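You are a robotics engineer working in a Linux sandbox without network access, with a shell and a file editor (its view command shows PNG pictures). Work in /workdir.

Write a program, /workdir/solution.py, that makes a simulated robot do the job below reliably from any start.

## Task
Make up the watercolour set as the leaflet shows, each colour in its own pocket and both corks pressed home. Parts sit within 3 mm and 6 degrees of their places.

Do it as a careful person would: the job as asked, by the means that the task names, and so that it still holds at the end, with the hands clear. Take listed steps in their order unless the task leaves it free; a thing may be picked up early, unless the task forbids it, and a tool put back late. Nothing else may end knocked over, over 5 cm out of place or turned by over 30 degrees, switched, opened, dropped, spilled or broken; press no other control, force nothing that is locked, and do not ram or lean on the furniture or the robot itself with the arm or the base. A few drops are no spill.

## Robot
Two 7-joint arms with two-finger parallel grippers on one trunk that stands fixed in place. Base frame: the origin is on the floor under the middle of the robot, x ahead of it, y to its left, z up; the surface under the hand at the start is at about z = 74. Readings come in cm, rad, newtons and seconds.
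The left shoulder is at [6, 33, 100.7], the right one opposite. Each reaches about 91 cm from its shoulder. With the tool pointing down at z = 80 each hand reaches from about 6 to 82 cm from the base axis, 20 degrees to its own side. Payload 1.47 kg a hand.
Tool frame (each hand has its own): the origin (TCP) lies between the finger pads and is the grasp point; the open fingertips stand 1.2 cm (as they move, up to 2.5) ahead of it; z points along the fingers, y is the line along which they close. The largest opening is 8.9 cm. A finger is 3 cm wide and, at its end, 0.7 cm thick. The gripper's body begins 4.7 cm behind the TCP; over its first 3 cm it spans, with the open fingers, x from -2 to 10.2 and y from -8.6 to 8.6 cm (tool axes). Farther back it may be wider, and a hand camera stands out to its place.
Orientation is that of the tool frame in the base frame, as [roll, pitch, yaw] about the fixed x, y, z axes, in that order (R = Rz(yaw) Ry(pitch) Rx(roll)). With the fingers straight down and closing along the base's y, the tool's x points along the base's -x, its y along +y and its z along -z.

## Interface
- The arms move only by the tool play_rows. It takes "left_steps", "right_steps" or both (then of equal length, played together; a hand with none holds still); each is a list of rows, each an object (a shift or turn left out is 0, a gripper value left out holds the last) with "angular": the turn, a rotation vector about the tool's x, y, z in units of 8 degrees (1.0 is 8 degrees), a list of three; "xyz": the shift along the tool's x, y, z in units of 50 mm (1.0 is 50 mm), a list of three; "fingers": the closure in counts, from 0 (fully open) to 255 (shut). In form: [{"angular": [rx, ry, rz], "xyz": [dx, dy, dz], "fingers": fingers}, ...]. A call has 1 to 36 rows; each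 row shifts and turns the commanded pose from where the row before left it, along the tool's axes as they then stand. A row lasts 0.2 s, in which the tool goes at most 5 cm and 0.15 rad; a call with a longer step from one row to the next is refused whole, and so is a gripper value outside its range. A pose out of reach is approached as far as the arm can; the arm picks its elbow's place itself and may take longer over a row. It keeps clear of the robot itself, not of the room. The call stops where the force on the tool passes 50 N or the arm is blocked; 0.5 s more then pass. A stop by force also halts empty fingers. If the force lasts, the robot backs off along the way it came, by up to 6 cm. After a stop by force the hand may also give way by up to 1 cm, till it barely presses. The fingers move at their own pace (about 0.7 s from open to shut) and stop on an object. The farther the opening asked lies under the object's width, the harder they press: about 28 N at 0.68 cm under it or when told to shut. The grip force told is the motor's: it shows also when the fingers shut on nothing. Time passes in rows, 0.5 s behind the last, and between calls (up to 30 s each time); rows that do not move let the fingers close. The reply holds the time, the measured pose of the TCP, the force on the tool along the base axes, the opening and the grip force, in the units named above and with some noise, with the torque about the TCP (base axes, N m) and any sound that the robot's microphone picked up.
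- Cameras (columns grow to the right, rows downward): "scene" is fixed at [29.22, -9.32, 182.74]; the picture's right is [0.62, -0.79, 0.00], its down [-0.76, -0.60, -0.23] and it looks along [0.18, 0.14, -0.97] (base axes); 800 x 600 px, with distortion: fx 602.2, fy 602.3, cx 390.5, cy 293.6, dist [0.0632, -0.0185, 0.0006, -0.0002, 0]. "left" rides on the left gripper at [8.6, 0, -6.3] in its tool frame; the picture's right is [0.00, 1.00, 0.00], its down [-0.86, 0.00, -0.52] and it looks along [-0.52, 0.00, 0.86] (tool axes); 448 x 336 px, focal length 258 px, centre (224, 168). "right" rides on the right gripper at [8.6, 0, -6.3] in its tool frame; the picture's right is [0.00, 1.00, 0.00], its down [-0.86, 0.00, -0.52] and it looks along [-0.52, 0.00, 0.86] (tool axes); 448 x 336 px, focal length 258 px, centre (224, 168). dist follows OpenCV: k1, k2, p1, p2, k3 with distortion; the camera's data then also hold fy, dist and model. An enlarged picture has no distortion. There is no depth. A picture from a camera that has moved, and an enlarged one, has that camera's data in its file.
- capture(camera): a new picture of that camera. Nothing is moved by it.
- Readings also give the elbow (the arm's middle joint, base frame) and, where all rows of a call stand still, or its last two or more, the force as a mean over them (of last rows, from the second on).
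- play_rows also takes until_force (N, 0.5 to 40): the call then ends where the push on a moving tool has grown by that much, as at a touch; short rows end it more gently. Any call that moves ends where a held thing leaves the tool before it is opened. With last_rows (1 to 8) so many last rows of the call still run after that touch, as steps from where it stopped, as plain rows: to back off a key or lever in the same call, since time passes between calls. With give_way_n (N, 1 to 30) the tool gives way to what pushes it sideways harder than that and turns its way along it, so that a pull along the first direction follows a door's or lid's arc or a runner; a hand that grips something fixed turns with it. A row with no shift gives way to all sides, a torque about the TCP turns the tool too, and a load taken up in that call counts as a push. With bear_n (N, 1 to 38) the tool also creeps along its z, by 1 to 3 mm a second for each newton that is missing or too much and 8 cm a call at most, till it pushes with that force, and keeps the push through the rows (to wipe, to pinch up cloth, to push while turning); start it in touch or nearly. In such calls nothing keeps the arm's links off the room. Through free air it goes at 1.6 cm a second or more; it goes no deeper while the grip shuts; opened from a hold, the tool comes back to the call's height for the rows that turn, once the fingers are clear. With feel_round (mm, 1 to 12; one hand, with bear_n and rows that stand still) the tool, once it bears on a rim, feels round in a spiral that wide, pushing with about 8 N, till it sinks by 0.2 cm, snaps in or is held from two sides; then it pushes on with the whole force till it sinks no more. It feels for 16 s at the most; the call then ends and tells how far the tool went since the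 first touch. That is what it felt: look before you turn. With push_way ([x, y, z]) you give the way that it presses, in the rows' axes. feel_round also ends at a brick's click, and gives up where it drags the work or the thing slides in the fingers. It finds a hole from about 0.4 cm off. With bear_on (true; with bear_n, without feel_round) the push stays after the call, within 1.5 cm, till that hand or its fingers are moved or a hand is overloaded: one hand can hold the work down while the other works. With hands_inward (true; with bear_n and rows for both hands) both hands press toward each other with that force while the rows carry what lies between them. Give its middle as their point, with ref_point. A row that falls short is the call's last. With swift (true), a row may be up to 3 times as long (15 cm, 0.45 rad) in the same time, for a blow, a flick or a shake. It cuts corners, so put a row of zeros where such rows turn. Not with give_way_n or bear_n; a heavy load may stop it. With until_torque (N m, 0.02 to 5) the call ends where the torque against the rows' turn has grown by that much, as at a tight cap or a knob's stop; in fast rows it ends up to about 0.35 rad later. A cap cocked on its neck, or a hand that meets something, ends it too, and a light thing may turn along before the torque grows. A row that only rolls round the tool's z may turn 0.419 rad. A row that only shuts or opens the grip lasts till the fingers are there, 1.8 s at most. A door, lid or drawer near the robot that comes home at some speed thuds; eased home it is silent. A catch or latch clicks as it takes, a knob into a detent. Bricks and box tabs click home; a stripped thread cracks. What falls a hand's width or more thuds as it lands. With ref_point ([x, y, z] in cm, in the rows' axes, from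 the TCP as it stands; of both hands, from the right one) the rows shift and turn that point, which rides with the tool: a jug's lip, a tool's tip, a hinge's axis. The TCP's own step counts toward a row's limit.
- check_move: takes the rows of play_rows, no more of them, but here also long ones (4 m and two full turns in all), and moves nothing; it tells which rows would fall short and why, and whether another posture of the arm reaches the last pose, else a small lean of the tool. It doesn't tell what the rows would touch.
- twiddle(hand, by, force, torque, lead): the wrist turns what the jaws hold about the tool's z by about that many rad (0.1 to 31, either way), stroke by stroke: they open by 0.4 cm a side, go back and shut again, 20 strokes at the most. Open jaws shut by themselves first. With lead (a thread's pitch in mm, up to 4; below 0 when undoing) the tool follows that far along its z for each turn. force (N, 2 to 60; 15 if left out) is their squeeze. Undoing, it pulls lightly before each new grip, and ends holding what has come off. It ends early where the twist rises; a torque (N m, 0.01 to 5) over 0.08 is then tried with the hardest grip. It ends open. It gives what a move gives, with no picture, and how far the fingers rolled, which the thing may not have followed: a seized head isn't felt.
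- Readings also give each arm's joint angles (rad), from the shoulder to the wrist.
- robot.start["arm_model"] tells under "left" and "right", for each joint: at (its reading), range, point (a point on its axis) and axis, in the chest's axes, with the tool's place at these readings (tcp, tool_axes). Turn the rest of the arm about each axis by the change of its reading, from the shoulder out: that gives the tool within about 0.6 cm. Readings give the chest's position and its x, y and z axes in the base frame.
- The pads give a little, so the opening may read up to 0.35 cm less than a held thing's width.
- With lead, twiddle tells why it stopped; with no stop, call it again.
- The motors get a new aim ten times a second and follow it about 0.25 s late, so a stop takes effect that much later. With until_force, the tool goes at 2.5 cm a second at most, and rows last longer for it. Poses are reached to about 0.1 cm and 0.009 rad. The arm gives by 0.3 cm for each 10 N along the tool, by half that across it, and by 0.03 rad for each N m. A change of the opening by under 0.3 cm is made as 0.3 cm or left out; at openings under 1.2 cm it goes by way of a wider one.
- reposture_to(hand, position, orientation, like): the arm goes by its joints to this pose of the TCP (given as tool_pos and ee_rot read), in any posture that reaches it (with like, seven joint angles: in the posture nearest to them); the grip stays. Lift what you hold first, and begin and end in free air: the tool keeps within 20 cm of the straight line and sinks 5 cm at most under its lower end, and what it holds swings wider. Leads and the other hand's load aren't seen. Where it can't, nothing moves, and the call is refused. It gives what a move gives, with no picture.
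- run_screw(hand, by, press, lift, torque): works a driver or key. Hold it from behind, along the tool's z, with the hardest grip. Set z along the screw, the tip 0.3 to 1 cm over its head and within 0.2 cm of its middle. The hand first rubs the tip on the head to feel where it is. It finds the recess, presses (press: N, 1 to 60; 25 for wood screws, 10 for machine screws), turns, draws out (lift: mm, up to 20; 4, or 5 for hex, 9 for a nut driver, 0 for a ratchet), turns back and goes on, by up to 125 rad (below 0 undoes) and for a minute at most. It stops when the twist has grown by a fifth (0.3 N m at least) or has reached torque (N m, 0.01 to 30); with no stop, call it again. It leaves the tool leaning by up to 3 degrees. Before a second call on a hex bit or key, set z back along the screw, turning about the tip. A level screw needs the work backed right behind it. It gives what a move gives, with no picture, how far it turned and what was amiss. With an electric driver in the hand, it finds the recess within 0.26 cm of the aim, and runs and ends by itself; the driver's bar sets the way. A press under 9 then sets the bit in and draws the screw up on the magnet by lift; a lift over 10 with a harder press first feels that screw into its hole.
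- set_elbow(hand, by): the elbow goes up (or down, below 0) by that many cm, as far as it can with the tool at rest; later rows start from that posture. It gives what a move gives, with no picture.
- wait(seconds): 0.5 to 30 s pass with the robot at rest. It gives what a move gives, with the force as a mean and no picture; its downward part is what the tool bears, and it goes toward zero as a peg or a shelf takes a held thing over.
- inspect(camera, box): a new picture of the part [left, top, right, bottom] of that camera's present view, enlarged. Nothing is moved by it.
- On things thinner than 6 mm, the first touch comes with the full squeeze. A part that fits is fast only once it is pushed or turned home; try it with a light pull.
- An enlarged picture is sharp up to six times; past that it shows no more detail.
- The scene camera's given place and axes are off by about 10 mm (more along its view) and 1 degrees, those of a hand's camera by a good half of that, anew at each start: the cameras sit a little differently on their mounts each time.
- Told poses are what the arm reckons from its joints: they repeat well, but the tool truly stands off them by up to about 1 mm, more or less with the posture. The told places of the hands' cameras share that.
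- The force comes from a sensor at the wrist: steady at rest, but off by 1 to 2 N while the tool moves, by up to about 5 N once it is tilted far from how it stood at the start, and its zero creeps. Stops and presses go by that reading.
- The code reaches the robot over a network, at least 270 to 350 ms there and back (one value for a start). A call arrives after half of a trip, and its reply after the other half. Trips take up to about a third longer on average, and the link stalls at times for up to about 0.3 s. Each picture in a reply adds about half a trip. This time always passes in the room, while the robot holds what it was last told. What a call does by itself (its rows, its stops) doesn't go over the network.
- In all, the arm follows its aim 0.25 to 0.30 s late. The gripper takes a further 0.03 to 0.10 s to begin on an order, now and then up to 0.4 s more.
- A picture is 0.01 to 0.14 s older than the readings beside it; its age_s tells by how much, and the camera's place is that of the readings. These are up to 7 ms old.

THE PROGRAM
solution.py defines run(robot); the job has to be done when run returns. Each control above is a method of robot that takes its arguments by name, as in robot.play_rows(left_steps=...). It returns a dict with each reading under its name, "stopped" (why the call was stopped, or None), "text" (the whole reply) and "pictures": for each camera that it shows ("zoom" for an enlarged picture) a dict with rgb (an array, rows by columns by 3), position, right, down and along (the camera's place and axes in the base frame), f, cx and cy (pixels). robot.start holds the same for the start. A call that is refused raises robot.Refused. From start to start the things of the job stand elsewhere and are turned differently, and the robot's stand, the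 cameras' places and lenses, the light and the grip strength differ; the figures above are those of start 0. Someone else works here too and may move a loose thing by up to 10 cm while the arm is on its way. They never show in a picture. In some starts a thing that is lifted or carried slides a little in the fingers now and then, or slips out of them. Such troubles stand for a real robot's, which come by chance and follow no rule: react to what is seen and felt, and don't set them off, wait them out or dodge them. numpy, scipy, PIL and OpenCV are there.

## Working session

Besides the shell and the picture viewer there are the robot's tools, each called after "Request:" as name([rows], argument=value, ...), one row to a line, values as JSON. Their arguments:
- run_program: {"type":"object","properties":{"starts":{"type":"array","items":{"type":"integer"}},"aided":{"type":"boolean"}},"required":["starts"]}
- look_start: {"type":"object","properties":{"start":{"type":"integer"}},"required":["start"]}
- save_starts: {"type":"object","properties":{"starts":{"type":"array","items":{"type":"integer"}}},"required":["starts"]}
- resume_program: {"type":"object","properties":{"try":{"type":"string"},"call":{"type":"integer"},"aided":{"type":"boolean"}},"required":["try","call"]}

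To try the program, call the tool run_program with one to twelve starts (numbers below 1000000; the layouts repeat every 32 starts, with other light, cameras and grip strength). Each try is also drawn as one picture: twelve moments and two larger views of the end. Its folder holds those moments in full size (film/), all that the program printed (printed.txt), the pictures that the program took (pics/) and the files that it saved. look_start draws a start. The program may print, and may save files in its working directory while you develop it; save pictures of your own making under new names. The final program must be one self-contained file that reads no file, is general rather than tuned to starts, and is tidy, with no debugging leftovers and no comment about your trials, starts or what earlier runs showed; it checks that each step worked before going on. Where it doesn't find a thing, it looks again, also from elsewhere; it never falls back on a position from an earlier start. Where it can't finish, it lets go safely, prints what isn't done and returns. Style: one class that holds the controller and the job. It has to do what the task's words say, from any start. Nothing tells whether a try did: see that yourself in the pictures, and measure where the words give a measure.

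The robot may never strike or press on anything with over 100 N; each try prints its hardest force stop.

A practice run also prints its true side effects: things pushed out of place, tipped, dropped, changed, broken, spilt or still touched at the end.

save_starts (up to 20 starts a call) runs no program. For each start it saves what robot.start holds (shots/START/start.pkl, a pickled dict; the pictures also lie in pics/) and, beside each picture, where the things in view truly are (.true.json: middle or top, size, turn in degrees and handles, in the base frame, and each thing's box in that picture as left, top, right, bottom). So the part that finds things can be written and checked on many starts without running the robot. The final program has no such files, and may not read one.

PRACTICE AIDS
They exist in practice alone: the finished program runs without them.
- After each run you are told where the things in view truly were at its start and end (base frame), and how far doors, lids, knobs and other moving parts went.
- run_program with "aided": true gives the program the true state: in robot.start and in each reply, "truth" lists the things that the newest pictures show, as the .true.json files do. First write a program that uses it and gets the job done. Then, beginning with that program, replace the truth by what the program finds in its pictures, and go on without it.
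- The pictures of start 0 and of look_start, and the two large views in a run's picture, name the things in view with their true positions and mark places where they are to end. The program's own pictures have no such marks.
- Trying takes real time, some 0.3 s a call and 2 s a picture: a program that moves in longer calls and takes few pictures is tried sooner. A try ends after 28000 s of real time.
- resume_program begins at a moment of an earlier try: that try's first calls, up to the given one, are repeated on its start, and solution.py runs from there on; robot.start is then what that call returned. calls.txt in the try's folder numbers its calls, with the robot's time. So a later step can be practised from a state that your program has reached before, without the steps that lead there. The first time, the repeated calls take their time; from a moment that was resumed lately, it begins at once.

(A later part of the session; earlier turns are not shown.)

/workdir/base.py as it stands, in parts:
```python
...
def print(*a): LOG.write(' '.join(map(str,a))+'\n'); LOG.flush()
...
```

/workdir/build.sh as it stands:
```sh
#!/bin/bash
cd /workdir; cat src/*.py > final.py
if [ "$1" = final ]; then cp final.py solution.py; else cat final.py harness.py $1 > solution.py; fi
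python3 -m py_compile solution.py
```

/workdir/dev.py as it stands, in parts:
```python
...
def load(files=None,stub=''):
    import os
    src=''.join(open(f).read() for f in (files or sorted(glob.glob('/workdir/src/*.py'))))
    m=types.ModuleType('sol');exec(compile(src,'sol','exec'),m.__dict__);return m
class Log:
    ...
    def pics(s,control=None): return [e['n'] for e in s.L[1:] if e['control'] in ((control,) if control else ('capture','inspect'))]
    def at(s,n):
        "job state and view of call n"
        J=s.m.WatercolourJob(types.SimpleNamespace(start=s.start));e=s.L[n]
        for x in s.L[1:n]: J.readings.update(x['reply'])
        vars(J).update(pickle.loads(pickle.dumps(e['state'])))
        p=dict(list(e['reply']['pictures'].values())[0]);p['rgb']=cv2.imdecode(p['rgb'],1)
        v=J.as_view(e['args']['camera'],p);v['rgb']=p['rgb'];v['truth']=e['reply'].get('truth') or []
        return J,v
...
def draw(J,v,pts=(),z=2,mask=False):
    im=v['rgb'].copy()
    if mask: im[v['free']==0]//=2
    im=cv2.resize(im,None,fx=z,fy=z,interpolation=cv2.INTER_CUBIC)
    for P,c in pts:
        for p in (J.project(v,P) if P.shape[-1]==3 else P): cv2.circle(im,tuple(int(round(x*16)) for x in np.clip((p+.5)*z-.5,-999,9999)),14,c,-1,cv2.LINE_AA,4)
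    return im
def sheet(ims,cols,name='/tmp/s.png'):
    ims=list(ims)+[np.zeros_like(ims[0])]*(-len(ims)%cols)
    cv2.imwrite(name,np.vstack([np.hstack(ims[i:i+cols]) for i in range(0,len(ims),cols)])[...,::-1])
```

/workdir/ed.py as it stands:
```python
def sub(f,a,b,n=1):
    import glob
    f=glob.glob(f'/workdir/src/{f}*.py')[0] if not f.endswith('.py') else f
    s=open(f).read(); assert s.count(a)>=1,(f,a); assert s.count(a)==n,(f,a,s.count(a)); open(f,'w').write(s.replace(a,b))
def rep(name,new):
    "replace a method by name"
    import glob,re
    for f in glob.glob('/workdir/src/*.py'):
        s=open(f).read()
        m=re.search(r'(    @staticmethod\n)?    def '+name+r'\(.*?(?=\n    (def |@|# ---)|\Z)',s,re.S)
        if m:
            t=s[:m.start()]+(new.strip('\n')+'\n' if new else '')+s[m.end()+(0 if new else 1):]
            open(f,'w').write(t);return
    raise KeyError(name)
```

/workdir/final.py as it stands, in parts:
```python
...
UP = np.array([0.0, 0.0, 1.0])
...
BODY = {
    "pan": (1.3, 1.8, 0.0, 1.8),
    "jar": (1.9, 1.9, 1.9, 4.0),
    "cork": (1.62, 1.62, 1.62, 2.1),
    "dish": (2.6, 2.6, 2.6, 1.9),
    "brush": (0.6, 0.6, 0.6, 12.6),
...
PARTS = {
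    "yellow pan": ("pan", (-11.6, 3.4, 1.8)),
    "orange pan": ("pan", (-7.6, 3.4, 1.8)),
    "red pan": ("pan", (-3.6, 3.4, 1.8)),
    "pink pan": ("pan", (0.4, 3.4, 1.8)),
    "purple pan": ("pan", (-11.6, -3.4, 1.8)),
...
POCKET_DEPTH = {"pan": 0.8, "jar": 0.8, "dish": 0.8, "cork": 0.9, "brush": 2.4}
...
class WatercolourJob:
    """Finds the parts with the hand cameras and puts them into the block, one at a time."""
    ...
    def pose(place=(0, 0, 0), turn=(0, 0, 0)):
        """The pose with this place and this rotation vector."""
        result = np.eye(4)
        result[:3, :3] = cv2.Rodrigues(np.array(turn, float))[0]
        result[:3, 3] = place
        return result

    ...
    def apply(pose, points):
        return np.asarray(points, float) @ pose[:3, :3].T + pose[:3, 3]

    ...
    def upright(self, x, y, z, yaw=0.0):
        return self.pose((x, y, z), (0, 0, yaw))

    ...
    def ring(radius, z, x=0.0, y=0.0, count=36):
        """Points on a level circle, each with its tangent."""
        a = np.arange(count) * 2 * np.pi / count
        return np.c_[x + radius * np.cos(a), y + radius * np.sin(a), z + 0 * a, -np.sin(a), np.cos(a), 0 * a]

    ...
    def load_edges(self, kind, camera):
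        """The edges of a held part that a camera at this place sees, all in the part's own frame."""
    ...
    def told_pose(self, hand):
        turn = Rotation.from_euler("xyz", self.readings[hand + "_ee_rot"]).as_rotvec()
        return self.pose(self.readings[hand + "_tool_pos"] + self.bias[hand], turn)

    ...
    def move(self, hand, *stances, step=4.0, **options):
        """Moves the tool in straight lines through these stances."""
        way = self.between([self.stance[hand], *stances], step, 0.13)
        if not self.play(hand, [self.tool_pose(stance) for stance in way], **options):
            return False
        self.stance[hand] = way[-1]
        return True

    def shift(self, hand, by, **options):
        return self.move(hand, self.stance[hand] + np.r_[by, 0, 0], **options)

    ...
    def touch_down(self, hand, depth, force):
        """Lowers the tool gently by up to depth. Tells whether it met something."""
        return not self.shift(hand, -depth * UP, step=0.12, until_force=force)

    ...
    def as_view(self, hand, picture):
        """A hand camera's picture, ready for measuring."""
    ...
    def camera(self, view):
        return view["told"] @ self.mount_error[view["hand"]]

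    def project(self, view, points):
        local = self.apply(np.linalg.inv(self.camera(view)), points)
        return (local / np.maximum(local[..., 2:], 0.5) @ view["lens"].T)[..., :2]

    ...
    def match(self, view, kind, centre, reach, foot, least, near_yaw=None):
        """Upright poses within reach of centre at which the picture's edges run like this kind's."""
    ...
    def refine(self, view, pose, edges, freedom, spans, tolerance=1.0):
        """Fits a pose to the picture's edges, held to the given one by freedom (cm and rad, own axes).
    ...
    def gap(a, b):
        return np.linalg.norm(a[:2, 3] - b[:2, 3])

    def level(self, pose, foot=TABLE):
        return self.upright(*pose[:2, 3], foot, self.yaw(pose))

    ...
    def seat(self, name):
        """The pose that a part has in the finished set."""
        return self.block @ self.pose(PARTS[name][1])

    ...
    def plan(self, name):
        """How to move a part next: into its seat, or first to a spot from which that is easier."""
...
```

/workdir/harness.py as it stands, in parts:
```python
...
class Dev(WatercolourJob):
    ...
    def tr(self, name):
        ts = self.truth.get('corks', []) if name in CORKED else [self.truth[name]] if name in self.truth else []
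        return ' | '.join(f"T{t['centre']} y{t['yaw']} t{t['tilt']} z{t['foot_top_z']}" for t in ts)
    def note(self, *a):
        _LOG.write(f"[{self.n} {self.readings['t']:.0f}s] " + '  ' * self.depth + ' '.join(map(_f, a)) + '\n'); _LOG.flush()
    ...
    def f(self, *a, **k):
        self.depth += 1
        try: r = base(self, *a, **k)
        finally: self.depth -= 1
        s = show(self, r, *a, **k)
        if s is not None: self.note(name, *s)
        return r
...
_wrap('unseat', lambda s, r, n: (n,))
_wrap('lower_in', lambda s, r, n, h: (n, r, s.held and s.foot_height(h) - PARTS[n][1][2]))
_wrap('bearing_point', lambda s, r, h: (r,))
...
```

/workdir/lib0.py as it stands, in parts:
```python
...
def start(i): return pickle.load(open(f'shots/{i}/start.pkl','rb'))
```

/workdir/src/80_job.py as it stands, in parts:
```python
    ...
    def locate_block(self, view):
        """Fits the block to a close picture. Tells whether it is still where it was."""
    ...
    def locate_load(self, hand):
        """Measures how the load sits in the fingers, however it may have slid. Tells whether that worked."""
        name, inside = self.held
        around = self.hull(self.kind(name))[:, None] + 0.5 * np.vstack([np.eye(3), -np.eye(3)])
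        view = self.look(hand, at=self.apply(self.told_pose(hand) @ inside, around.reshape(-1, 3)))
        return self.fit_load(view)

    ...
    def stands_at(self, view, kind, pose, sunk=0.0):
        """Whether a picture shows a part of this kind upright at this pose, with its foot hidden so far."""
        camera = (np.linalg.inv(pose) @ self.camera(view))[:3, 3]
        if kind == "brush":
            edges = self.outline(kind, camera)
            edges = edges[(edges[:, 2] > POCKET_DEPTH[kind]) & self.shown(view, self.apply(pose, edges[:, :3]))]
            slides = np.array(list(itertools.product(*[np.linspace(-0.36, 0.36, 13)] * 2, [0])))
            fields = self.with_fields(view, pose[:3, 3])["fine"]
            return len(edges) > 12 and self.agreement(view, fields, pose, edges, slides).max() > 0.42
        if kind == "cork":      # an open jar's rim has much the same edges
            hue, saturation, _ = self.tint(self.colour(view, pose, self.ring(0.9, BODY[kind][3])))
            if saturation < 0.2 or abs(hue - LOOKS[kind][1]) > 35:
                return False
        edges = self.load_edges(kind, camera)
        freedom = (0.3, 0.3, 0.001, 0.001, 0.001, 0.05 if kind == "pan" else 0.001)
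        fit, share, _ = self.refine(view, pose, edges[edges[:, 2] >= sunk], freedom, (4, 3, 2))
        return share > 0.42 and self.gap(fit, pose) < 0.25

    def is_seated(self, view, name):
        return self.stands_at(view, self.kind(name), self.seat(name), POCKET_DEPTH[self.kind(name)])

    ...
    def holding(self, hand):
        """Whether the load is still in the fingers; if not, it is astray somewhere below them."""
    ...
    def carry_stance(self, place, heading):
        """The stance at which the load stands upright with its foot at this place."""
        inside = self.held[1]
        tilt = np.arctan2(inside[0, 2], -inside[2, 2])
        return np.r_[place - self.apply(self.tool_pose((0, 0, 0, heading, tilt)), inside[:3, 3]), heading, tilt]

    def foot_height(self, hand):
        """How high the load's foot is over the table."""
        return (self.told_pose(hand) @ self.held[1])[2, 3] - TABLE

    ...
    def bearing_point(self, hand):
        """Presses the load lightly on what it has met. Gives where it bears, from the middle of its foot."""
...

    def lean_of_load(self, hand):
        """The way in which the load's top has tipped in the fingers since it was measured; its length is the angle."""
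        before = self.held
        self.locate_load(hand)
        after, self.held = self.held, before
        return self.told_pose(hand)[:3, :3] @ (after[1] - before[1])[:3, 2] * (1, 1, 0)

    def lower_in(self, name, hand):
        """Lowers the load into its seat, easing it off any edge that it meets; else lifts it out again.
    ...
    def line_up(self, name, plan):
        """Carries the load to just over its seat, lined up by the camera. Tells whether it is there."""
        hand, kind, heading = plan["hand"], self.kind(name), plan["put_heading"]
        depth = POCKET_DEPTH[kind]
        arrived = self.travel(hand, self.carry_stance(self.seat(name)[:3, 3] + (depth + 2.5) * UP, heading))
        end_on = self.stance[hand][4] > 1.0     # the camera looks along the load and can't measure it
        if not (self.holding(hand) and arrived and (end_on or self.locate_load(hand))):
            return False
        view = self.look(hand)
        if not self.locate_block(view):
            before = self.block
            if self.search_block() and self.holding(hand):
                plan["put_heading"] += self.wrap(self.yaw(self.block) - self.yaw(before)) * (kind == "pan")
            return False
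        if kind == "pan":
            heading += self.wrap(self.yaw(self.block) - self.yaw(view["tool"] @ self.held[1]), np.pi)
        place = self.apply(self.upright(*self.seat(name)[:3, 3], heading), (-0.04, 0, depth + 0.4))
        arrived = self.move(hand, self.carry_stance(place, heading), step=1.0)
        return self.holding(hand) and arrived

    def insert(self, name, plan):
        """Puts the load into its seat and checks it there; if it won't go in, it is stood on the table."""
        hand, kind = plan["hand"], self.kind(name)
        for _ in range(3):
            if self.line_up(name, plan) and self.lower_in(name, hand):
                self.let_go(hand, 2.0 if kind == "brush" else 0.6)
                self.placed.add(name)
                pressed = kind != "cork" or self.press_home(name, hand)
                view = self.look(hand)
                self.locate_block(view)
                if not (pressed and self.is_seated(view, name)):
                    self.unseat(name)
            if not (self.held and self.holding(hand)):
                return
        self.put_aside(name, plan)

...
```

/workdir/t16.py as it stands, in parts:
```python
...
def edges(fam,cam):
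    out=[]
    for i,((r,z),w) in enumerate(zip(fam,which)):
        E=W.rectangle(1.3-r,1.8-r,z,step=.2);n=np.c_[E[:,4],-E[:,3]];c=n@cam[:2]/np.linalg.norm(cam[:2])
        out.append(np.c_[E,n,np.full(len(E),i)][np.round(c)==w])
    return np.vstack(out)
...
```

```bash
cd /workdir && python3 - <<'E'
from ed import *
rep('lean_of_load','''    def lean_of_load(self, hand):
        """Which way the load's top leans just now; the length tells by how much."""
        held = self.held
        self.locate_load(hand)
        pose, self.held = self.told_pose(hand) @ self.held[1], held
        return pose[:3, 2] * (1, 1, 0)
''')
rep('lower_in','''    def lower_in(self, name, plan):
        """Lowers the load into its seat, easing it off any edge that it meets; else lifts it out again.

        Tells whether it got down level. If an edge has tipped it in the fingers, the plan's aim is moved away from it.
        """
        hand, kind, floor = plan["hand"], self.kind(name), PARTS[name][1][2]
        for _ in range(5):
            self.touch_down(hand, self.foot_height(hand) - floor + 1.5, 12)
            short = self.foot_height(hand) - floor
            if not self.holding(hand) or short > POCKET_DEPTH[kind] + 0.4:
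                break
            if kind in ("pan", "jar", "dish") and np.linalg.norm(lean := self.lean_of_load(hand)) > 0.09:
                plan["aside"] = plan.get("aside", 0) + 0.1 * lean / np.linalg.norm(lean)
                break
            if short < {"cork": 0.45, "brush": 0.7}.get(kind, 0.3):
                return True
            bearing = self.bearing_point(hand)
            self.shift(hand, 0.25 * UP)
            self.shift(hand, -(0.16 if kind == "brush" else 0.1) * bearing / max(np.linalg.norm(bearing), 0.3))
        self.shift(hand, (POCKET_DEPTH[kind] + 2) * UP, step=1.0)
        return False
''')
sub('80','self.lower_in(name, hand)','self.lower_in(name, plan)')
sub('80','''(-0.04, 0, depth + 0.4))
        arrived = self.move(hand, self.carry_stance(place, heading), step=1.0)''','''(-0.08, 0, depth + 0.4))
        arrived = self.move(hand, self.carry_stance(place + plan.get("aside", 0), heading), step=1.0)''')
sub('80','''        freedom = (0.3, 0.3, 0.001, 0.001, 0.001, 0.05 if kind == "pan" else 0.001)
        fit, share, _ = self.refine(view, pose, edges[edges[:, 2] >= sunk], freedom, (4, 3, 2))
        return share > 0.42 and self.gap(fit, pose) < 0.25
''','''        sway = 0.1 if kind in ("jar", "dish") else 0.001        # their rims show a lean plainly
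        freedom = (0.3, 0.3, 0.001, sway, sway, 0.05 if kind == "pan" else 0.001)
        fit, share, _ = self.refine(view, pose, edges[edges[:, 2] >= sunk], freedom, (4, 3, 2))
        return share > 0.42 and self.apply(fit - pose, BODY[kind][3] * UP).round(9)[:2].dot([0, 0]) == 0
''')
sub('80','''self.apply(fit - pose, BODY[kind][3] * UP).round(9)[:2].dot([0, 0]) == 0''','''self.gap(fit, pose) < 0.25 and fit[2, 2] > np.cos(0.07)''')
E
sed -i "s/_wrap('lower_in', lambda s, r, n, h: (n, r, s.held and s.foot_height(h) - PARTS\[n\]\[1\]\[2\]))/_wrap('lower_in', lambda s, r, n, p: (n, r, s.held and s.foot_height(p['hand']) - PARTS[n][1][2]))\n_wrap('lean_of_load', lambda s, r, h: (np.degrees(r), s.tr(s.held[0])))/" harness.py
grep -n "lower_in\|lean_of" harness.py
cat > t75.py <<'E'
from dev import *
import re,sys,os
from multiprocessing import Pool
m=load();old=load(sorted(glob.glob('src_v032/*.py')))
def one(run):
    G=Log(run,m);out=[]
    L=open(f'runs/{run}/out.txt').read().split('\n');jobs=[]
    for i,l in enumerate(L):
        r=re.match(r'\[(\d+) .*lower_in (\w+ jar|dish) True (\S+)',l)
        if r: jobs.append((next(e['n'] for e in G.L[int(r[1]):] if e['control']=='capture'),[r[2]],'after'))
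    last=G.pics('inspect')[-1]
    jobs+=[(k,['dish'],'review') for k in G.pics('capture') if k>last+2]
    for k,names,tag in jobs:
      J,v=G.at(k);J.locate_block(v)
      for name in names:
        if name in J.placed:
            a=J.is_seated(v,name);J.__class__=old.WatercolourJob;b=J.is_seated(v,name);J.__class__=m.WatercolourJob
            out.append((run,k,name,tag,bool(a),bool(b)))
    return out
runs=sorted(os.path.basename(os.path.dirname(f)) for f in glob.glob('runs/0[23]*/log.pkl') if f[5:8]>='027')
with Pool(2) as p: R=sum(p.map(one,runs),[])
print(len(R),sum(r[4] for r in R),sum(r[5] for r in R));[print(r) for r in R if r[4]!=r[5]]
G=Log('035_start412',m);J,_=G.at(G.pics('capture')[-1]);J.block=J.upright(60.0,-1.4,74,np.radians(-87))
for name in('292_right','295_right','302_right','307_right','310_right'):
    j=json.load(open(f'runs/033_start412/pics/{name}.json'));j['rgb']=cv2.imread(f'runs/033_start412/pics/{name}.png')[...,::-1].copy()
    v=J.as_view('right',j);ok=J.locate_block(v);a=J.is_seated(v,'dish');J.__class__=old.WatercolourJob;b=J.is_seated(v,'dish');J.__class__=m.WatercolourJob;print(name,ok,a,b)
E
python3 t75.py
```

```text
84:_wrap('lower_in', lambda s, r, n, p: (n, r, s.held and s.foot_height(p['hand']) - PARTS[n][1][2]))
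85:_wrap('lean_of_load', lambda s, r, h: (np.degrees(r), s.tr(s.held[0])))
286 274 274
292_right True True True
295_right True False False
302_right True False True
307_right True False True
310_right True True True
```

```bash
cd /workdir && cat > t76.py <<'E'
from dev import *
m=load()
G=Log('035_start412',m);J,_=G.at(G.pics('capture')[-1]);J.block=J.upright(60.0,-1.4,74,np.radians(-87));ims=[]
for name in('292_right','302_right','307_right','310_right'):
    j=json.load(open(f'runs/033_start412/pics/{name}.json'));j['rgb']=cv2.imread(f'runs/033_start412/pics/{name}.png')[...,::-1].copy()
    v=J.as_view('right',j);v['rgb']=j['rgb'];ok=J.locate_block(v);pose=J.seat('dish');cam=(np.linalg.inv(pose)@J.camera(v))[:3,3]
    e=J.load_edges('dish',cam);e=e[e[:,2]>=.8]
    for fz,sp in((.001,(4,3,2)),(.1,(4,3,2)),(.001,(2,2,2)),(.2,(6,4,3,2))):
        f,s,_=J.refine(v,pose,e,(.3,.3,fz,.1,.1,.001),sp);print(name,fz,sp,np.degrees(f[:2,2]),round(s,2),(f-pose)[:3,3])
        if fz==.001 and sp[0]==4:
            c=J.project(v,J.apply(pose,[(0,0,1.9)]))[0]*5;im=draw(J,v,[(J.apply(f,e[:,:3]),(0,255,0))],z=5);ims.append(im[int(c[1])-250:int(c[1])+250,int(c[0])-250:int(c[0])+250])
sheet(ims,4)
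E
python3 t76.py
```

```text
292_right 0.001 (4, 3, 2) [-0.5   0.91] 0.72 [-0.08 -0.15 -0.  ]
292_right 0.1 (4, 3, 2) [-0.87  0.29] 0.76 [-0.02 -0.06  0.13]
292_right 0.001 (2, 2, 2) [0.95 1.06] 0.62 [-0.08 -0.14 -0.  ]
292_right 0.2 (6, 4, 3, 2) [-3.01 -0.64] 0.77 [0.06 0.03 0.26]
302_right 0.001 (4, 3, 2) [-0.25 -5.41] 0.98 [-0.15  0.1   0.  ]
302_right 0.1 (4, 3, 2) [-1.05 -5.5 ] 0.98 [-0.08  0.09  0.1 ]
302_right 0.001 (2, 2, 2) [-0.22 -5.39] 0.98 [-0.15  0.1   0.  ]
302_right 0.2 (6, 4, 3, 2) [-2.   -5.57] 0.98 [-0.01  0.08  0.22]
307_right 0.001 (4, 3, 2) [-0.03 -5.1 ] 0.98 [-0.14  0.08  0.  ]
307_right 0.1 (4, 3, 2) [-0.56 -5.11] 0.98 [-0.1   0.07  0.06]
307_right 0.001 (2, 2, 2) [ 0.02 -5.  ] 0.98 [-0.14  0.07  0.  ]
307_right 0.2 (6, 4, 3, 2) [-1.26 -5.15] 0.98 [-0.04  0.06  0.16]
310_right 0.001 (4, 3, 2) [ 0.42 -3.8 ] 0.7 [-0.21 -0.03 -0.  ]
310_right 0.1 (4, 3, 2) [ 0.58 -3.48] 0.73 [-0.16 -0.02  0.05]
310_right 0.001 (2, 2, 2) [ 2.67 -2.51] 0.75 [-0.2  -0.04 -0.  ]
310_right 0.2 (6, 4, 3, 2) [-2.  -5.2] 0.83 [-0.1   0.01  0.15]
```

View /tmp/s.png

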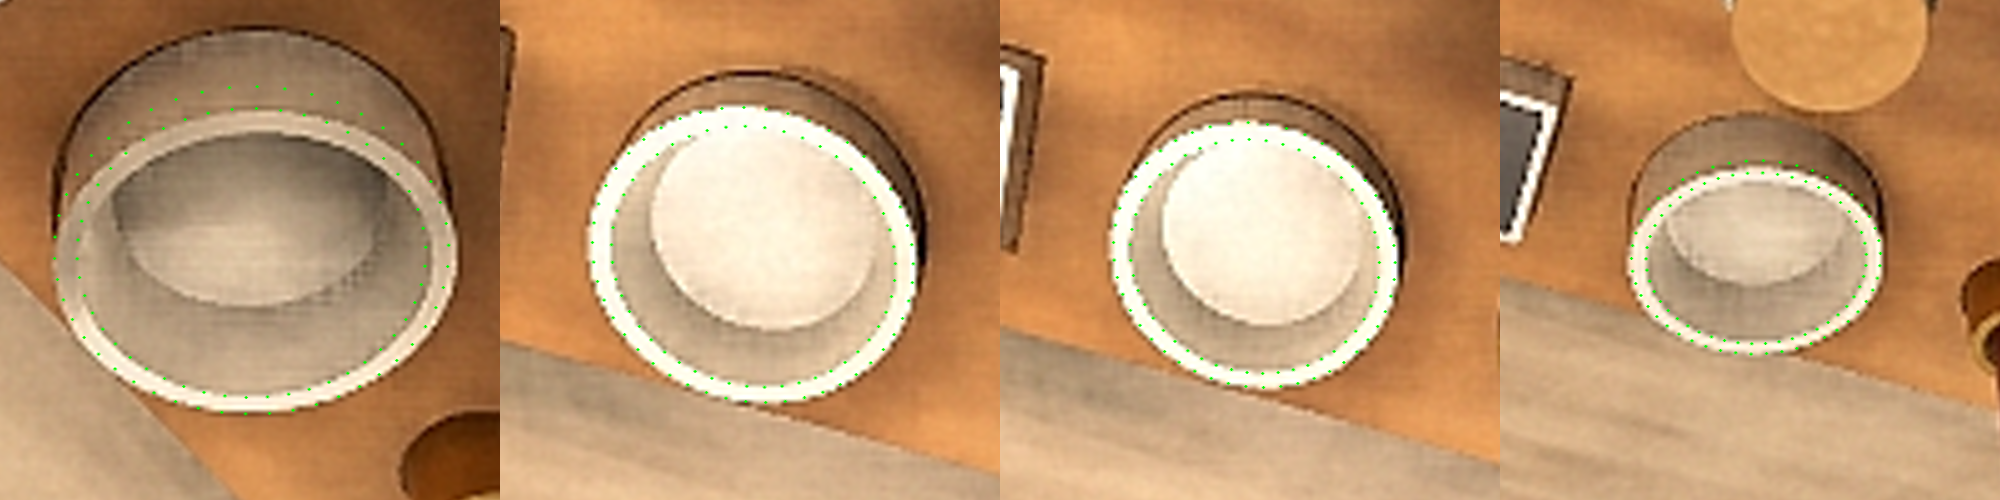

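```bash
cd /workdir && cat > t77.py <<'E'
from dev import *
import re,sys,os
from multiprocessing import Pool
m=load()
def meas(J,v,name):
    kind=J.kind(name);pose=J.seat(name);cam=(np.linalg.inv(pose)@J.camera(v))[:3,3]
    e=J.load_edges(kind,cam);e=e[e[:,2]>=m.POCKET_DEPTH[kind]];fr=(0.3,0.3,0.001,0.001,0.001,0.05 if kind=='pan' else 0.001)
    f0,s0,_=J.refine(v,pose,e,fr,(4,3,2));best=0
    for x,y in J.ring(1.0,0,count=4 if kind=='pan' else 8)[:,:2]:
        p=pose@J.pose((0,0,.32),0.32*np.array([x/m.BODY[kind][1],y/m.BODY[kind][0],0]))
        f,s,_=J.refine(v,p,e,fr,(4,3,2))
        if J.gap(f,pose)<.3: best=max(best,s)
    return dict(name=name,kind=kind,s0=s0,ok=s0>.42 and J.gap(f0,pose)<.25,c=best)
def one(run):
    G=Log(run,m);out=[];L=open(f'runs/{run}/out.txt').read().split('\n');jobs=[]
    for i,l in enumerate(L):
        r=re.match(r'\[(\d+) .*lower_in (\w+ \w+|\w+) True (\S+)',l)
        if r: jobs.append((next(e['n'] for e in G.L[int(r[1]):] if e['control']=='capture'),[r[2]],'after'))
    jobs+=[(k,[n for n in m.PARTS if 'pan' in n or n=='dish'],'review') for k in G.pics('capture') if k>jobs[-1][0]]
    for k,names,tag in jobs:
      J,v=G.at(k);J.locate_block(v)
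      out+=[dict(meas(J,v,n),run=run,n=k,tag=tag) for n in names if n in J.placed and J.kind(n) not in('brush','cork')]
    return out
if __name__=='__main__':
  runs=sorted(os.path.basename(os.path.dirname(f)) for f in glob.glob('runs/0[23]*/log.pkl') if f[5:8]>='027')
  with Pool(2) as p: R=sum(p.map(one,runs),[])
  bad=lambda r:r['run']=='035_start412' and r['name']=='purple pan'
  for k in ('pan','jar','dish'):
   for tag in('after','review'):
    A=[r for r in R if r['kind']==k and r['tag']==tag and r['ok'] and not bad(r)]
    if A: print(k,tag,len(A),np.percentile([r['c']-r['s0'] for r in A],[50,90,95,99,100]))
  for r in R:
    if bad(r): print(r)
  G=Log('035_start412',m);J,_=G.at(G.pics('capture')[-1]);J.block=J.upright(60.0,-1.4,74,np.radians(-87))
  for name in('292_right','302_right','307_right','310_right'):
    j=json.load(open(f'runs/033_start412/pics/{name}.json'));j['rgb']=cv2.imread(f'runs/033_start412/pics/{name}.png')[...,::-1].copy()
    v=J.as_view('right',j);J.locate_block(v);print(name,meas(J,v,'dish'))
E
time python3 t77.py
```

```text
pan after 375 [-0.08  0.04  0.08  0.15  0.19]
pan review 631 [-0.01  0.13  0.17  0.27  0.39]
jar after 94 [-0.44 -0.34 -0.32 -0.27 -0.27]
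dish after 47 [-0.26 -0.19 -0.19  0.37  0.4 ]
dish review 86 [-0.2  -0.02  0.    0.01  0.02]
{'name': 'purple pan', 'kind': 'pan', 's0': np.float64(0.63), 'ok': np.True_, 'c': np.float64(0.78), 'run': '035_start412', 'n': 130, 'tag': 'after'}
{'name': 'purple pan', 'kind': 'pan', 's0': np.float64(0.55), 'ok': np.True_, 'c': np.float64(0.64), 'run': '035_start412', 'n': 318, 'tag': 'review'}
292_right {'name': 'dish', 'kind': 'dish', 's0': np.float64(0.6666666666666666), 'ok': np.True_, 'c': np.float64(0.9895833333333334)}
302_right {'name': 'dish', 'kind': 'dish', 's0': np.float64(0.8645833333333334), 'ok': np.True_, 'c': np.float64(0.9791666666666666)}
307_right {'name': 'dish', 'kind': 'dish', 's0': np.float64(0.9583333333333334), 'ok': np.True_, 'c': np.float64(0.9791666666666666)}
310_right {'name': 'dish', 'kind': 'dish', 's0': np.float64(0.7395833333333334), 'ok': np.True_, 'c': np.float64(0.9791666666666666)}
real	0m29.591s
user	0m53.526s
sys	0m0.502s
```

```bash
cd /workdir && cat > t78.py <<'E'
from t77 import *
ims=[]
for run in sorted(os.path.basename(os.path.dirname(f)) for f in glob.glob('runs/0[23]*/log.pkl') if f[5:8]>='027'):
    l=[l for l in open(f'runs/{run}/out.txt') if 'lower_in dish True' in l]
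    if not l: continue
    n=int(l[-1][1:].split()[0]);sh=float(l[-1].split()[-1])
    if sh<0.09 and run[:3]!='035': continue
    G=Log(run,m);ks=[k for k in G.pics('capture') if k>n];row=[]
    for k in ks:
        J,v=G.at(k)
        if J.locate_block(v): r=meas(J,v,'dish');row.append((k,round(r['s0'],2),round(r['c'],2)))
    print(run,sh,[tuple(map(float,r)) for r in row])
E
python3 t78.py; grep -h "dish" runs/032_start301/out.txt | tail -3 | cut -c1-200; ls runs/032_start301
```

```text
027_start1015 0.1 [(286.0, 0.83, 0.65), (288.0, 0.72, 0.54), (295.0, 0.56, 0.55), (300.0, 0.57, 0.51), (302.0, 0.98, 0.88), (304.0, 0.93, 0.78), (306.0, 0.59, 0.52), (308.0, 1.0, 0.81)]
029_start135 0.2 [(286.0, 0.58, 0.98), (288.0, 0.0, 0.0), (295.0, 0.75, 1.0), (300.0, 1.0, 0.88), (302.0, 1.0, 0.98), (304.0, 1.0, 0.72)]
029_start154 0.19 [(273.0, 0.98, 0.71), (275.0, 1.0, 0.64), (282.0, 0.93, 0.77), (287.0, 0.89, 0.78), (289.0, 1.0, 0.75)]
032_start301 0.14 [(243.0, 0.65, 0.99), (245.0, 0.68, 1.0), (252.0, 0.78, 1.0), (257.0, 0.94, 0.84), (259.0, 1.0, 0.8), (261.0, 0.77, 0.69)]
035_start1080 -0.16 [(381.0, 0.97, 0.78), (383.0, 1.0, 0.78), (390.0, 0.78, 0.71), (395.0, 0.86, 0.74), (397.0, 1.0, 1.0), (399.0, 1.0, 0.97)]
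035_start135 -0.14 [(469.0, 0.99, 0.78), (471.0, 0.0, 0.0), (478.0, 1.0, 0.8), (483.0, 1.0, 0.8), (485.0, 0.99, 1.0), (487.0, 1.0, 0.73)]
035_start221 0.04 [(355.0, 0.99, 0.73), (357.0, 0.0, 0.0), (364.0, 0.92, 0.73), (369.0, 0.93, 0.81), (371.0, 1.0, 0.78)]
035_start412 -0.04 [(302.0, 0.97, 0.71), (304.0, 0.75, 0.64), (311.0, 0.92, 0.77), (316.0, 0.92, 0.84), (318.0, 1.0, 0.81)]
[235 482s] pick dish True 5.17 (dish <0.00 0.00 3.18 y0.0 t0.0>)
[240 494s]   lower_in dish True 0.14
[243 496s] insert dish True 
calls.txt
film
film.png
log.pkl
out.txt
pics
printed.txt
solution.py
```

```bash
cd /workdir && python3 - <<'E'
from ed import *
sub('80','''        edges = self.load_edges(kind, camera)
        sway = 0.1 if kind in ("jar", "dish") else 0.001        # their rims show a lean plainly
        freedom = (0.3, 0.3, 0.001, sway, sway, 0.05 if kind == "pan" else 0.001)
        fit, share, _ = self.refine(view, pose, edges[edges[:, 2] >= sunk], freedom, (4, 3, 2))
        return share > 0.42 and self.gap(fit, pose) < 0.25 and fit[2, 2] > np.cos(0.07)
''','''        edges, guesses = self.load_edges(kind, camera), [pose]
        if sunk and kind in ("jar", "dish"):        # cocked on the pocket's rim
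            guesses += [pose @ self.pose(0.32 * UP, turn) for turn in self.ring(0.32 / BODY[kind][0], 0, count=8)[:, :3]]
        freedom = (0.3, 0.3, 0.001, 0.001, 0.001, 0.05 if kind == "pan" else 0.001)
        fits = [self.refine(view, guess, edges[edges[:, 2] >= sunk], freedom, (4, 3, 2))[:2] for guess in guesses]
        fit, share = fits[0]
        return share > max(0.42, *(other - 0.08 for _, other in fits)) and self.gap(fit, pose) < 0.25
''')
E
awk 'length>120{print FILENAME": "FNR": "length}' src/*.py; python3 t75.py
cat > cock.py <<'E'

_crng = None; _cocked = set(); _blind = set()
_lower_in = Dev.lower_in; _lean = Dev.lean_of_load
def _lower(self, name, plan):
    global _crng
    hand = plan['hand']
    if _crng is None: _crng = np.random.default_rng(int(abs(self.robot.start['left_tool_pos'][0] * 1000 + self.robot.start['pictures']['scene']['position'][0] * 100)) + 1)
    _blind.clear()
    if self.kind(name) in ('pan', 'jar', 'dish') and name not in _cocked:
        _cocked.add(name); h = self.stance[hand][3]
        d = _crng.choice([-1, 1]) * _crng.uniform(0.14, 0.27) * np.array([1, 0])
        if self.kind(name) == 'pan' and _crng.random() < 0.35: d = d[::-1]
        if name == 'dish' and BLIND: _blind.add(name); d = np.array([0.22, 0])
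        w = self.apply(self.upright(0, 0, 0, h), (*d, -0.3))
        self.shift(hand, 0.3 * UP); self.shift(hand, w); self.note('OFFSET', name, d, w[:2], self.readings[hand + '_grasp_force'], hand)
    return _lower_in(self, name, plan)
Dev.lower_in = _lower
Dev.lean_of_load = lambda s, h: np.zeros(3) if _blind else _lean(s, h)
def _td(self, h, d, f):
    r = WatercolourJob.touch_down(self, h, d, f)
    if self.held and f == 12: self.note('touch_down short', self.foot_height(h) - PARTS[self.held[0]][1][2], self.tr(self.held[0]))
    return r
Dev.touch_down = _td
BLIND = True
E
cat > ck.sh <<'E'
#!/bin/bash
for r in "$@"; do echo == $r; grep -E "OFFSET|touch_down|lean_of|bearing|lower_in|is_seated|unseat|put_aside|LOST|search_block|examine|set_down|drag " runs/$r/out.txt | grep -v -E "cork|brush|T.*\| T" | sed -E 's/^\[([0-9]+) [0-9]+s\] +/\1 /; s/T\[[^]]*\] y[-0-9.]+ //; s/touch_down short/td/; s/lean_of_load/L/; s/bearing_point/B/; s/lower_in [a-z ]+/=> /; s/ z\[[^]]*\]//; s/ +-?0\. +\]/]/; s/ +/ /g' | awk '/OFFSET/{$2="";printf "\n%s |",$0;next}{$1="";printf "%s |",$0}'; echo; done
E
chmod +x ck.sh; ./build.sh cock.py
```

```text
src/80_job.py: 223: 121
286 271 274
('029_start135', 286, 'dish', 'after', False, True)
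('032_start301', 243, 'dish', 'after', False, True)
('032_start301', 261, 'dish', 'review', False, True)
292_right True False True
295_right True False False
302_right True False True
307_right True True True
310_right True False True
```

```bash
cd /workdir && python3 - <<'E'
from ed import *
sub('80','''        if sunk and kind in ("jar", "dish"):        # cocked on the pocket's rim
            guesses += [pose @ self.pose(0.32 * UP, turn) for turn in self.ring(0.32 / BODY[kind][0], 0, count=8)[:, :3]]
''','''        if sunk and kind in ("jar", "dish"):        # they may be cocked on the pocket's rim
            turns = self.ring(0.32 / BODY[kind][0], 0.0, count=8)[:, :3]
            guesses += [pose @ self.pose(0.32 * UP, turn) for turn in turns]
''')
E
./build.sh cock.py
```

```text
(no output)
```

Request:
run_program(starts=[412,301,1080,135,1045,295], aided=true)

```text
start 412: the program ran to its end; ended at 753 s after 397 calls; force stops 0; side effects: none; picture: runs/036_start412/film.png
truly, at the start (base frame, cm): beech paint block middle [60.0, -1.4, 76.1], turned -87.0 degrees; yellow paint pan middle [78.4, 14.1, 74.9], turned 171.0 degrees; orange paint pan middle [61.2, 38.8, 74.9], turned 146.0 degrees; red paint pan middle [47.4, 20.4, 74.9], turned -69.0 degrees; pink paint pan middle [48.2, 50.5, 74.9], turned 125.0 degrees; purple paint pan middle [71.8, -5.1, 74.9], turned -126.0 degrees; blue paint pan middle [53.4, 39.2, 74.9], turned 74.0 degrees; green paint pan middle [41.4, 21.1, 74.9], turned 4.0 degrees; black paint pan middle [61.5, 17.8, 74.9], turned -130.0 degrees; teal water jar middle [67.1, -27.1, 76.0], turned -156.0 degrees; grey water jar middle [42.6, 2.5, 76.0], turned 119.0 degrees; mixing dish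 middle [46.4, -5.8, 74.9], turned 44.0 degrees; wash brush middle [73.7, -16.5, 80.9], turned -60.0 degrees; cork stopper middle [41.7, -34.7, 75.0], turned 43.0 degrees; cork stopper middle [65.2, -36.9, 75.0], turned 170.0 degrees; drilled brush block middle [73.7, -16.5, 75.5], turned -60.0 degrees
truly, at the end (base frame, cm): beech paint block middle [60.1, -1.4, 76.1], turned -87.0 degrees; yellow paint pan middle [62.8, 10.4, 76.7], turned 93.0 degrees; orange paint pan middle [63.1, 6.4, 76.7], turned 93.0 degrees; red paint pan middle [63.2, 2.3, 76.7], turned -87.0 degrees; pink paint pan middle [63.4, -1.6, 76.7], turned 93.0 degrees; purple paint pan middle [56.0, 10.0, 76.7], turned -87.0 degrees; blue paint pan middle [56.2, 6.0, 76.7], turned -87.0 degrees; green paint pan middle [56.4, 2.0, 76.7], turned -87.0 degrees; black paint pan middle [56.6, -1.9, 76.7], turned 93.0 degrees; teal water jar middle [64.0, -6.8, 77.8], turned -110.0 degrees; grey water jar middle [64.3, -12.8, 77.8], turned 125.0 degrees; mixing dish middle [56.7, -7.9, 76.7], turned 19.0 degrees; wash brush middle [57.1, -14.0, 82.1], turned -53.0 degrees; cork stopper middle [64.3, -12.8, 80.0], turned 50.0 degrees; cork stopper middle [64.0, -6.8, 80.0], turned -163.0 degrees
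The set is made up.

start 301: the program ran to its end; ended at 806 s after 410 calls; force stops 0; side effects: none; picture: runs/036_start301/film.png
truly, at the start (base frame, cm): beech paint block middle [55.9, -13.9, 76.1], turned -87.0 degrees; yellow paint pan middle [44.3, 11.6, 74.9], turned 2.0 degrees; orange paint pan middle [65.9, 8.3, 74.9], turned 76.0 degrees; red paint pan middle [47.0, 35.0, 74.9], turned 88.0 degrees; pink paint pan middle [52.8, 18.6, 74.9], turned 70.0 degrees; purple paint pan middle [39.2, 22.2, 74.9], turned 65.0 degrees; blue paint pan middle [70.5, -10.1, 74.9], turned -179.0 degrees; green paint pan middle [41.9, -18.1, 74.9], turned 49.0 degrees; black paint pan middle [65.8, 26.1, 74.9], turned 72.0 degrees; teal water jar middle [71.6, -19.8, 76.0], turned -54.0 degrees; grey water jar middle [37.0, -40.0, 76.0], turned -94.0 degrees; mixing dish middle [54.1, -47.0, 74.9], turned -82.0 degrees; wash brush middle [56.0, -37.0, 80.9], turned -107.0 degrees; cork stopper middle [44.5, -26.1, 75.0], turned 174.0 degrees; cork stopper middle [40.1, -0.8, 75.0], turned 150.0 degrees; drilled brush block middle [56.0, -37.0, 75.5], turned -107.0 degrees
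truly, at the end (base frame, cm): beech paint block middle [56.0, -13.9, 76.1], turned -87.0 degrees; yellow paint pan middle [58.7, -2.2, 76.7], turned -87.0 degrees; orange paint pan middle [58.9, -6.1, 76.7], turned 93.0 degrees; red paint pan middle [59.2, -10.1, 76.7], turned -87.0 degrees; pink paint pan middle [59.4, -14.2, 76.7], turned -87.0 degrees; purple paint pan middle [51.8, -2.6, 76.7], turned 93.0 degrees; blue paint pan middle [52.1, -6.5, 76.7], turned -87.0 degrees; green paint pan middle [52.3, -10.6, 76.7], turned 93.0 degrees; black paint pan middle [52.6, -14.5, 76.7], turned -87.0 degrees; teal water jar middle [59.9, -19.3, 77.8], turned -66.0 degrees; grey water jar middle [60.3, -25.3, 77.8], turned -27.0 degrees; mixing dish middle [52.8, -20.6, 76.7], turned -45.0 degrees; wash brush middle [53.1, -26.5, 82.1], turned -95.0 degrees; cork stopper middle [59.9, -19.3, 80.0], turned 179.0 degrees; cork stopper middle [60.3, -25.3, 80.0], turned 115.0 degrees; drilled brush block middle [56.0, -37.0, 75.5], turned -107.0 degrees
The set is made up.

start 1080: the program ran to its end; ended at 723 s after 376 calls; force stops 0; side effects: none; picture: runs/036_start1080/film.png
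truly, at the start (base frame, cm): beech paint block middle [57.0, -15.7, 76.1], turned 11.0 degrees; yellow paint pan middle [62.6, 8.9, 74.9], turned 127.0 degrees; orange paint pan middle [51.2, 17.0, 74.9], turned 54.0 degrees; red paint pan middle [60.9, 16.6, 74.9], turned 16.0 degrees; pink paint pan middle [55.8, 32.6, 74.9], turned -32.0 degrees; purple paint pan middle [64.2, -0.4, 74.9], turned 48.0 degrees; blue paint pan middle [52.6, 3.7, 74.9], turned 7.0 degrees; green paint pan middle [69.6, 22.1, 74.9], turned 78.0 degrees; black paint pan middle [50.7, 30.6, 74.9], turned -2.0 degrees; teal water jar middle [77.4, -26.9, 76.0], turned -30.0 degrees; grey water jar middle [69.0, -42.0, 76.0], turned 6.0 degrees; mixing dish middle [60.0, -45.9, 74.9], turned 47.0 degrees; wash brush middle [60.5, -31.1, 80.9], turned -99.0 degrees; cork stopper middle [49.5, -32.0, 75.0], turned 74.0 degrees; cork stopper middle [80.7, -37.5, 75.0], turned -164.0 degrees; drilled brush block middle [60.5, -31.1, 75.5], turned -99.0 degrees
truly, at the end (base frame, cm): beech paint block middle [57.1, -15.6, 76.1], turned 11.0 degrees; yellow paint pan middle [45.1, -14.6, 76.7], turned 11.0 degrees; orange paint pan middle [48.9, -13.8, 76.7], turned 11.0 degrees; red paint pan middle [52.9, -13.0, 76.7], turned 11.0 degrees; pink paint pan middle [56.8, -12.2, 76.7], turned 11.0 degrees; purple paint pan middle [46.4, -21.3, 76.7], turned 11.0 degrees; blue paint pan middle [50.3, -20.5, 76.7], turned 11.0 degrees; green paint pan middle [54.2, -19.7, 76.7], turned 11.0 degrees; black paint pan middle [58.1, -18.9, 76.7], turned 11.0 degrees; teal water jar middle [61.9, -11.0, 77.8], turned -14.0 degrees; grey water jar middle [67.8, -9.8, 77.8], turned 35.0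 degrees; mixing dish middle [64.1, -17.9, 76.7], turned 110.0 degrees; wash brush middle [70.0, -16.7, 82.1], turned -87.0 degrees; cork stopper middle [61.9, -11.0, 80.0], turned 125.0 degrees; cork stopper middle [67.8, -9.8, 80.0], turned -140.0 degrees; drilled brush block middle [60.5, -31.1, 75.5], turned -99.0 degrees
The set is made up.

start 135: the program ran to its end; ended at 856 s after 432 calls; force stops 0; side effects: none; picture: runs/036_start135/film.png
truly, at the start (base frame, cm): beech paint block middle [57.5, -7.2, 76.1], turned 87.0 degrees; yellow paint pan middle [75.5, 13.8, 74.9], turned 29.0 degrees; orange paint pan middle [38.3, 2.8, 74.9], turned -28.0 degrees; red paint pan middle [63.4, 30.6, 74.9], turned 175.0 degrees; pink paint pan middle [40.9, 15.4, 74.9], turned -169.0 degrees; purple paint pan middle [47.4, 16.5, 74.9], turned -72.0 degrees; blue paint pan middle [44.2, -3.0, 74.9], turned -5.0 degrees; green paint pan middle [53.7, 24.8, 74.9], turned 86.0 degrees; black paint pan middle [57.6, 17.2, 74.9], turned -1.0 degrees; teal water jar middle [70.8, -12.7, 76.0], turned 96.0 degrees; grey water jar middle [37.9, -33.4, 76.0], turned -24.0 degrees; mixing dish middle [63.5, -48.3, 74.9], turned -100.0 degrees; wash brush middle [58.0, -33.2, 80.9], turned -75.0 degrees; cork stopper middle [47.8, -27.3, 75.0], turned 61.0 degrees; cork stopper middle [72.4, -34.4, 75.0], turned 116.0 degrees; drilled brush block middle [58.0, -33.2, 75.5], turned -75.0 degrees
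truly, at the end (base frame, cm): beech paint block middle [57.5, -7.2, 76.1], turned 87.0 degrees; yellow paint pan middle [53.5, -18.6, 76.7], turned 87.0 degrees; orange paint pan middle [53.7, -14.5, 76.7], turned -93.0 degrees; red paint pan middle [54.0, -10.6, 76.7], turned 87.0 degrees; pink paint pan middle [54.2, -6.7, 76.7], turned 87.0 degrees; purple paint pan middle [60.3, -19.0, 76.7], turned -93.0 degrees; blue paint pan middle [60.5, -15.0, 76.7], turned 87.0 degrees; green paint pan middle [60.7, -11.0, 76.7], turned 87.0 degrees; black paint pan middle [60.9, -7.0, 76.7], turned -93.0 degrees; teal water jar middle [54.3, -1.4, 77.8], turned 124.0 degrees; grey water jar middle [54.7, 4.6, 77.8], turned 31.0 degrees; mixing dish middle [61.6, -1.0, 76.7], turned 58.0 degrees; wash brush middle [61.9, 4.9, 82.1], turned -42.0 degrees; cork stopper middle [54.7, 4.6, 80.0], turned 62.0 degrees; cork stopper middle [54.3, -1.4, 80.0], turned 150.0 degrees; drilled brush block middle [58.0, -33.2, 75.5], turned -75.0 degrees
The set is made up.

start 1045: the program ran to its end; ended at 832 s after 435 calls; force stops 0; side effects: none; picture: runs/036_start1045/film.png
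truly, at the start (base frame, cm): beech paint block middle [68.6, -10.9, 76.1], turned -87.0 degrees; yellow paint pan middle [54.9, -5.1, 74.9], turned -122.0 degrees; orange paint pan middle [78.5, 21.3, 74.9], turned -63.0 degrees; red paint pan middle [61.8, 9.8, 74.9], turned 120.0 degrees; pink paint pan middle [52.3, 37.0, 74.9], turned -80.0 degrees; purple paint pan middle [47.4, 22.1, 74.9], turned -41.0 degrees; blue paint pan middle [65.4, 28.7, 74.9], turned 83.0 degrees; green paint pan middle [82.2, 3.2, 74.9], turned 105.0 degrees; black paint pan middle [48.5, 27.9, 74.9], turned -117.0 degrees; teal water jar middle [63.3, -33.7, 76.0], turned -87.0 degrees; grey water jar middle [66.5, -48.0, 76.0], turned 167.0 degrees; mixing dish middle [55.9, -12.3, 74.9], turned 16.0 degrees; wash brush middle [74.9, -37.7, 80.9], turned -120.0 degrees; cork stopper middle [62.0, -39.1, 75.0], turned -93.0 degrees; cork stopper middle [50.6, -19.5, 75.0], turned 153.0 degrees; drilled brush block middle [74.9, -37.7, 75.5], turned -120.0 degrees
truly, at the end (base frame, cm): beech paint block middle [68.7, -10.9, 76.1], turned -87.0 degrees; yellow paint pan middle [71.6, 0.9, 76.7], turned -87.0 degrees; orange paint pan middle [71.7, -3.0, 76.7], turned -87.0 degrees; red paint pan middle [71.9, -7.0, 76.7], turned 93.0 degrees; pink paint pan middle [72.1, -11.0, 76.7], turned -87.0 degrees; purple paint pan middle [64.7, 0.5, 76.7], turned -87.0 degrees; blue paint pan middle [64.9, -3.4, 76.7], turned -87.0 degrees; green paint pan middle [65.1, -7.5, 76.7], turned 93.0 degrees; black paint pan middle [65.4, -11.5, 76.7], turned -87.0 degrees; teal water jar middle [72.7, -16.3, 77.8], turned -135.0 degrees; grey water jar middle [73.0, -22.2, 77.8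], turned -120.0 degrees; mixing dish middle [65.5, -17.4, 76.7], turned 50.0 degrees; wash brush middle [65.8, -23.4, 82.1], turned -107.0 degrees; cork stopper middle [72.7, -16.3, 80.0], turned -72.0 degrees; cork stopper middle [73.0, -22.2, 80.0], turned 145.0 degrees; drilled brush block middle [74.9, -37.7, 75.5], turned -120.0 degrees
The set is made up.

start 295: the program ran to its end; ended at 752 s after 391 calls; force stops 0; side effects: none; picture: runs/036_start295/film.png
truly, at the start (base frame, cm): beech paint block middle [57.5, -7.2, 76.1], turned 87.0 degrees; yellow paint pan middle [75.5, 13.8, 74.9], turned 29.0 degrees; orange paint pan middle [38.3, 2.8, 74.9], turned -28.0 degrees; red paint pan middle [63.4, 30.6, 74.9], turned 175.0 degrees; pink paint pan middle [40.9, 15.4, 74.9], turned -169.0 degrees; purple paint pan middle [47.4, 16.5, 74.9], turned -72.0 degrees; blue paint pan middle [44.2, -3.0, 74.9], turned -5.0 degrees; green paint pan middle [53.7, 24.8, 74.9], turned 86.0 degrees; black paint pan middle [57.6, 17.2, 74.9], turned -1.0 degrees; teal water jar middle [70.8, -12.7, 76.0], turned 96.0 degrees; grey water jar middle [37.9, -33.4, 76.0], turned -24.0 degrees; mixing dish middle [63.5, -48.3, 74.9], turned -100.0 degrees; wash brush middle [58.0, -33.2, 80.9], turned -75.0 degrees; cork stopper middle [47.8, -27.3, 75.0], turned 61.0 degrees; cork stopper middle [72.4, -34.4, 75.0], turned 116.0 degrees; drilled brush block middle [58.0, -33.2, 75.5], turned -75.0 degrees
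truly, at the end (base frame, cm): beech paint block middle [57.5, -7.2, 76.1], turned 87.0 degrees; yellow paint pan middle [53.5, -18.6, 76.7], turned 87.0 degrees; orange paint pan middle [53.6, -14.5, 76.7], turned -93.0 degrees; red paint pan middle [53.9, -10.5, 76.7], turned 86.0 degrees; pink paint pan middle [54.1, -6.5, 76.7], turned 87.0 degrees; purple paint pan middle [60.2, -19.0, 76.7], turned -93.0 degrees; blue paint pan middle [60.5, -15.0, 76.7], turned -93.0 degrees; green paint pan middle [60.7, -10.9, 76.7], turned 87.0 degrees; black paint pan middle [61.0, -6.9, 76.7], turned -93.0 degrees; teal water jar middle [54.3, -1.3, 77.8], turned 126.0 degrees; grey water jar middle [54.6, 4.7, 77.8], turned 30.0 degrees; mixing dish middle [61.4, -1.0, 76.7], turned -40.0 degrees; wash brush middle [61.8, 5.0, 82.1], turned -41.0 degrees; cork stopper middle [54.6, 4.7, 80.0], turned 94.0 degrees; cork stopper middle [54.3, -1.3, 80.0], turned 150.0 degrees; drilled brush block middle [58.0, -33.2, 75.5], turned -75.0 degrees
The set is made up.
```

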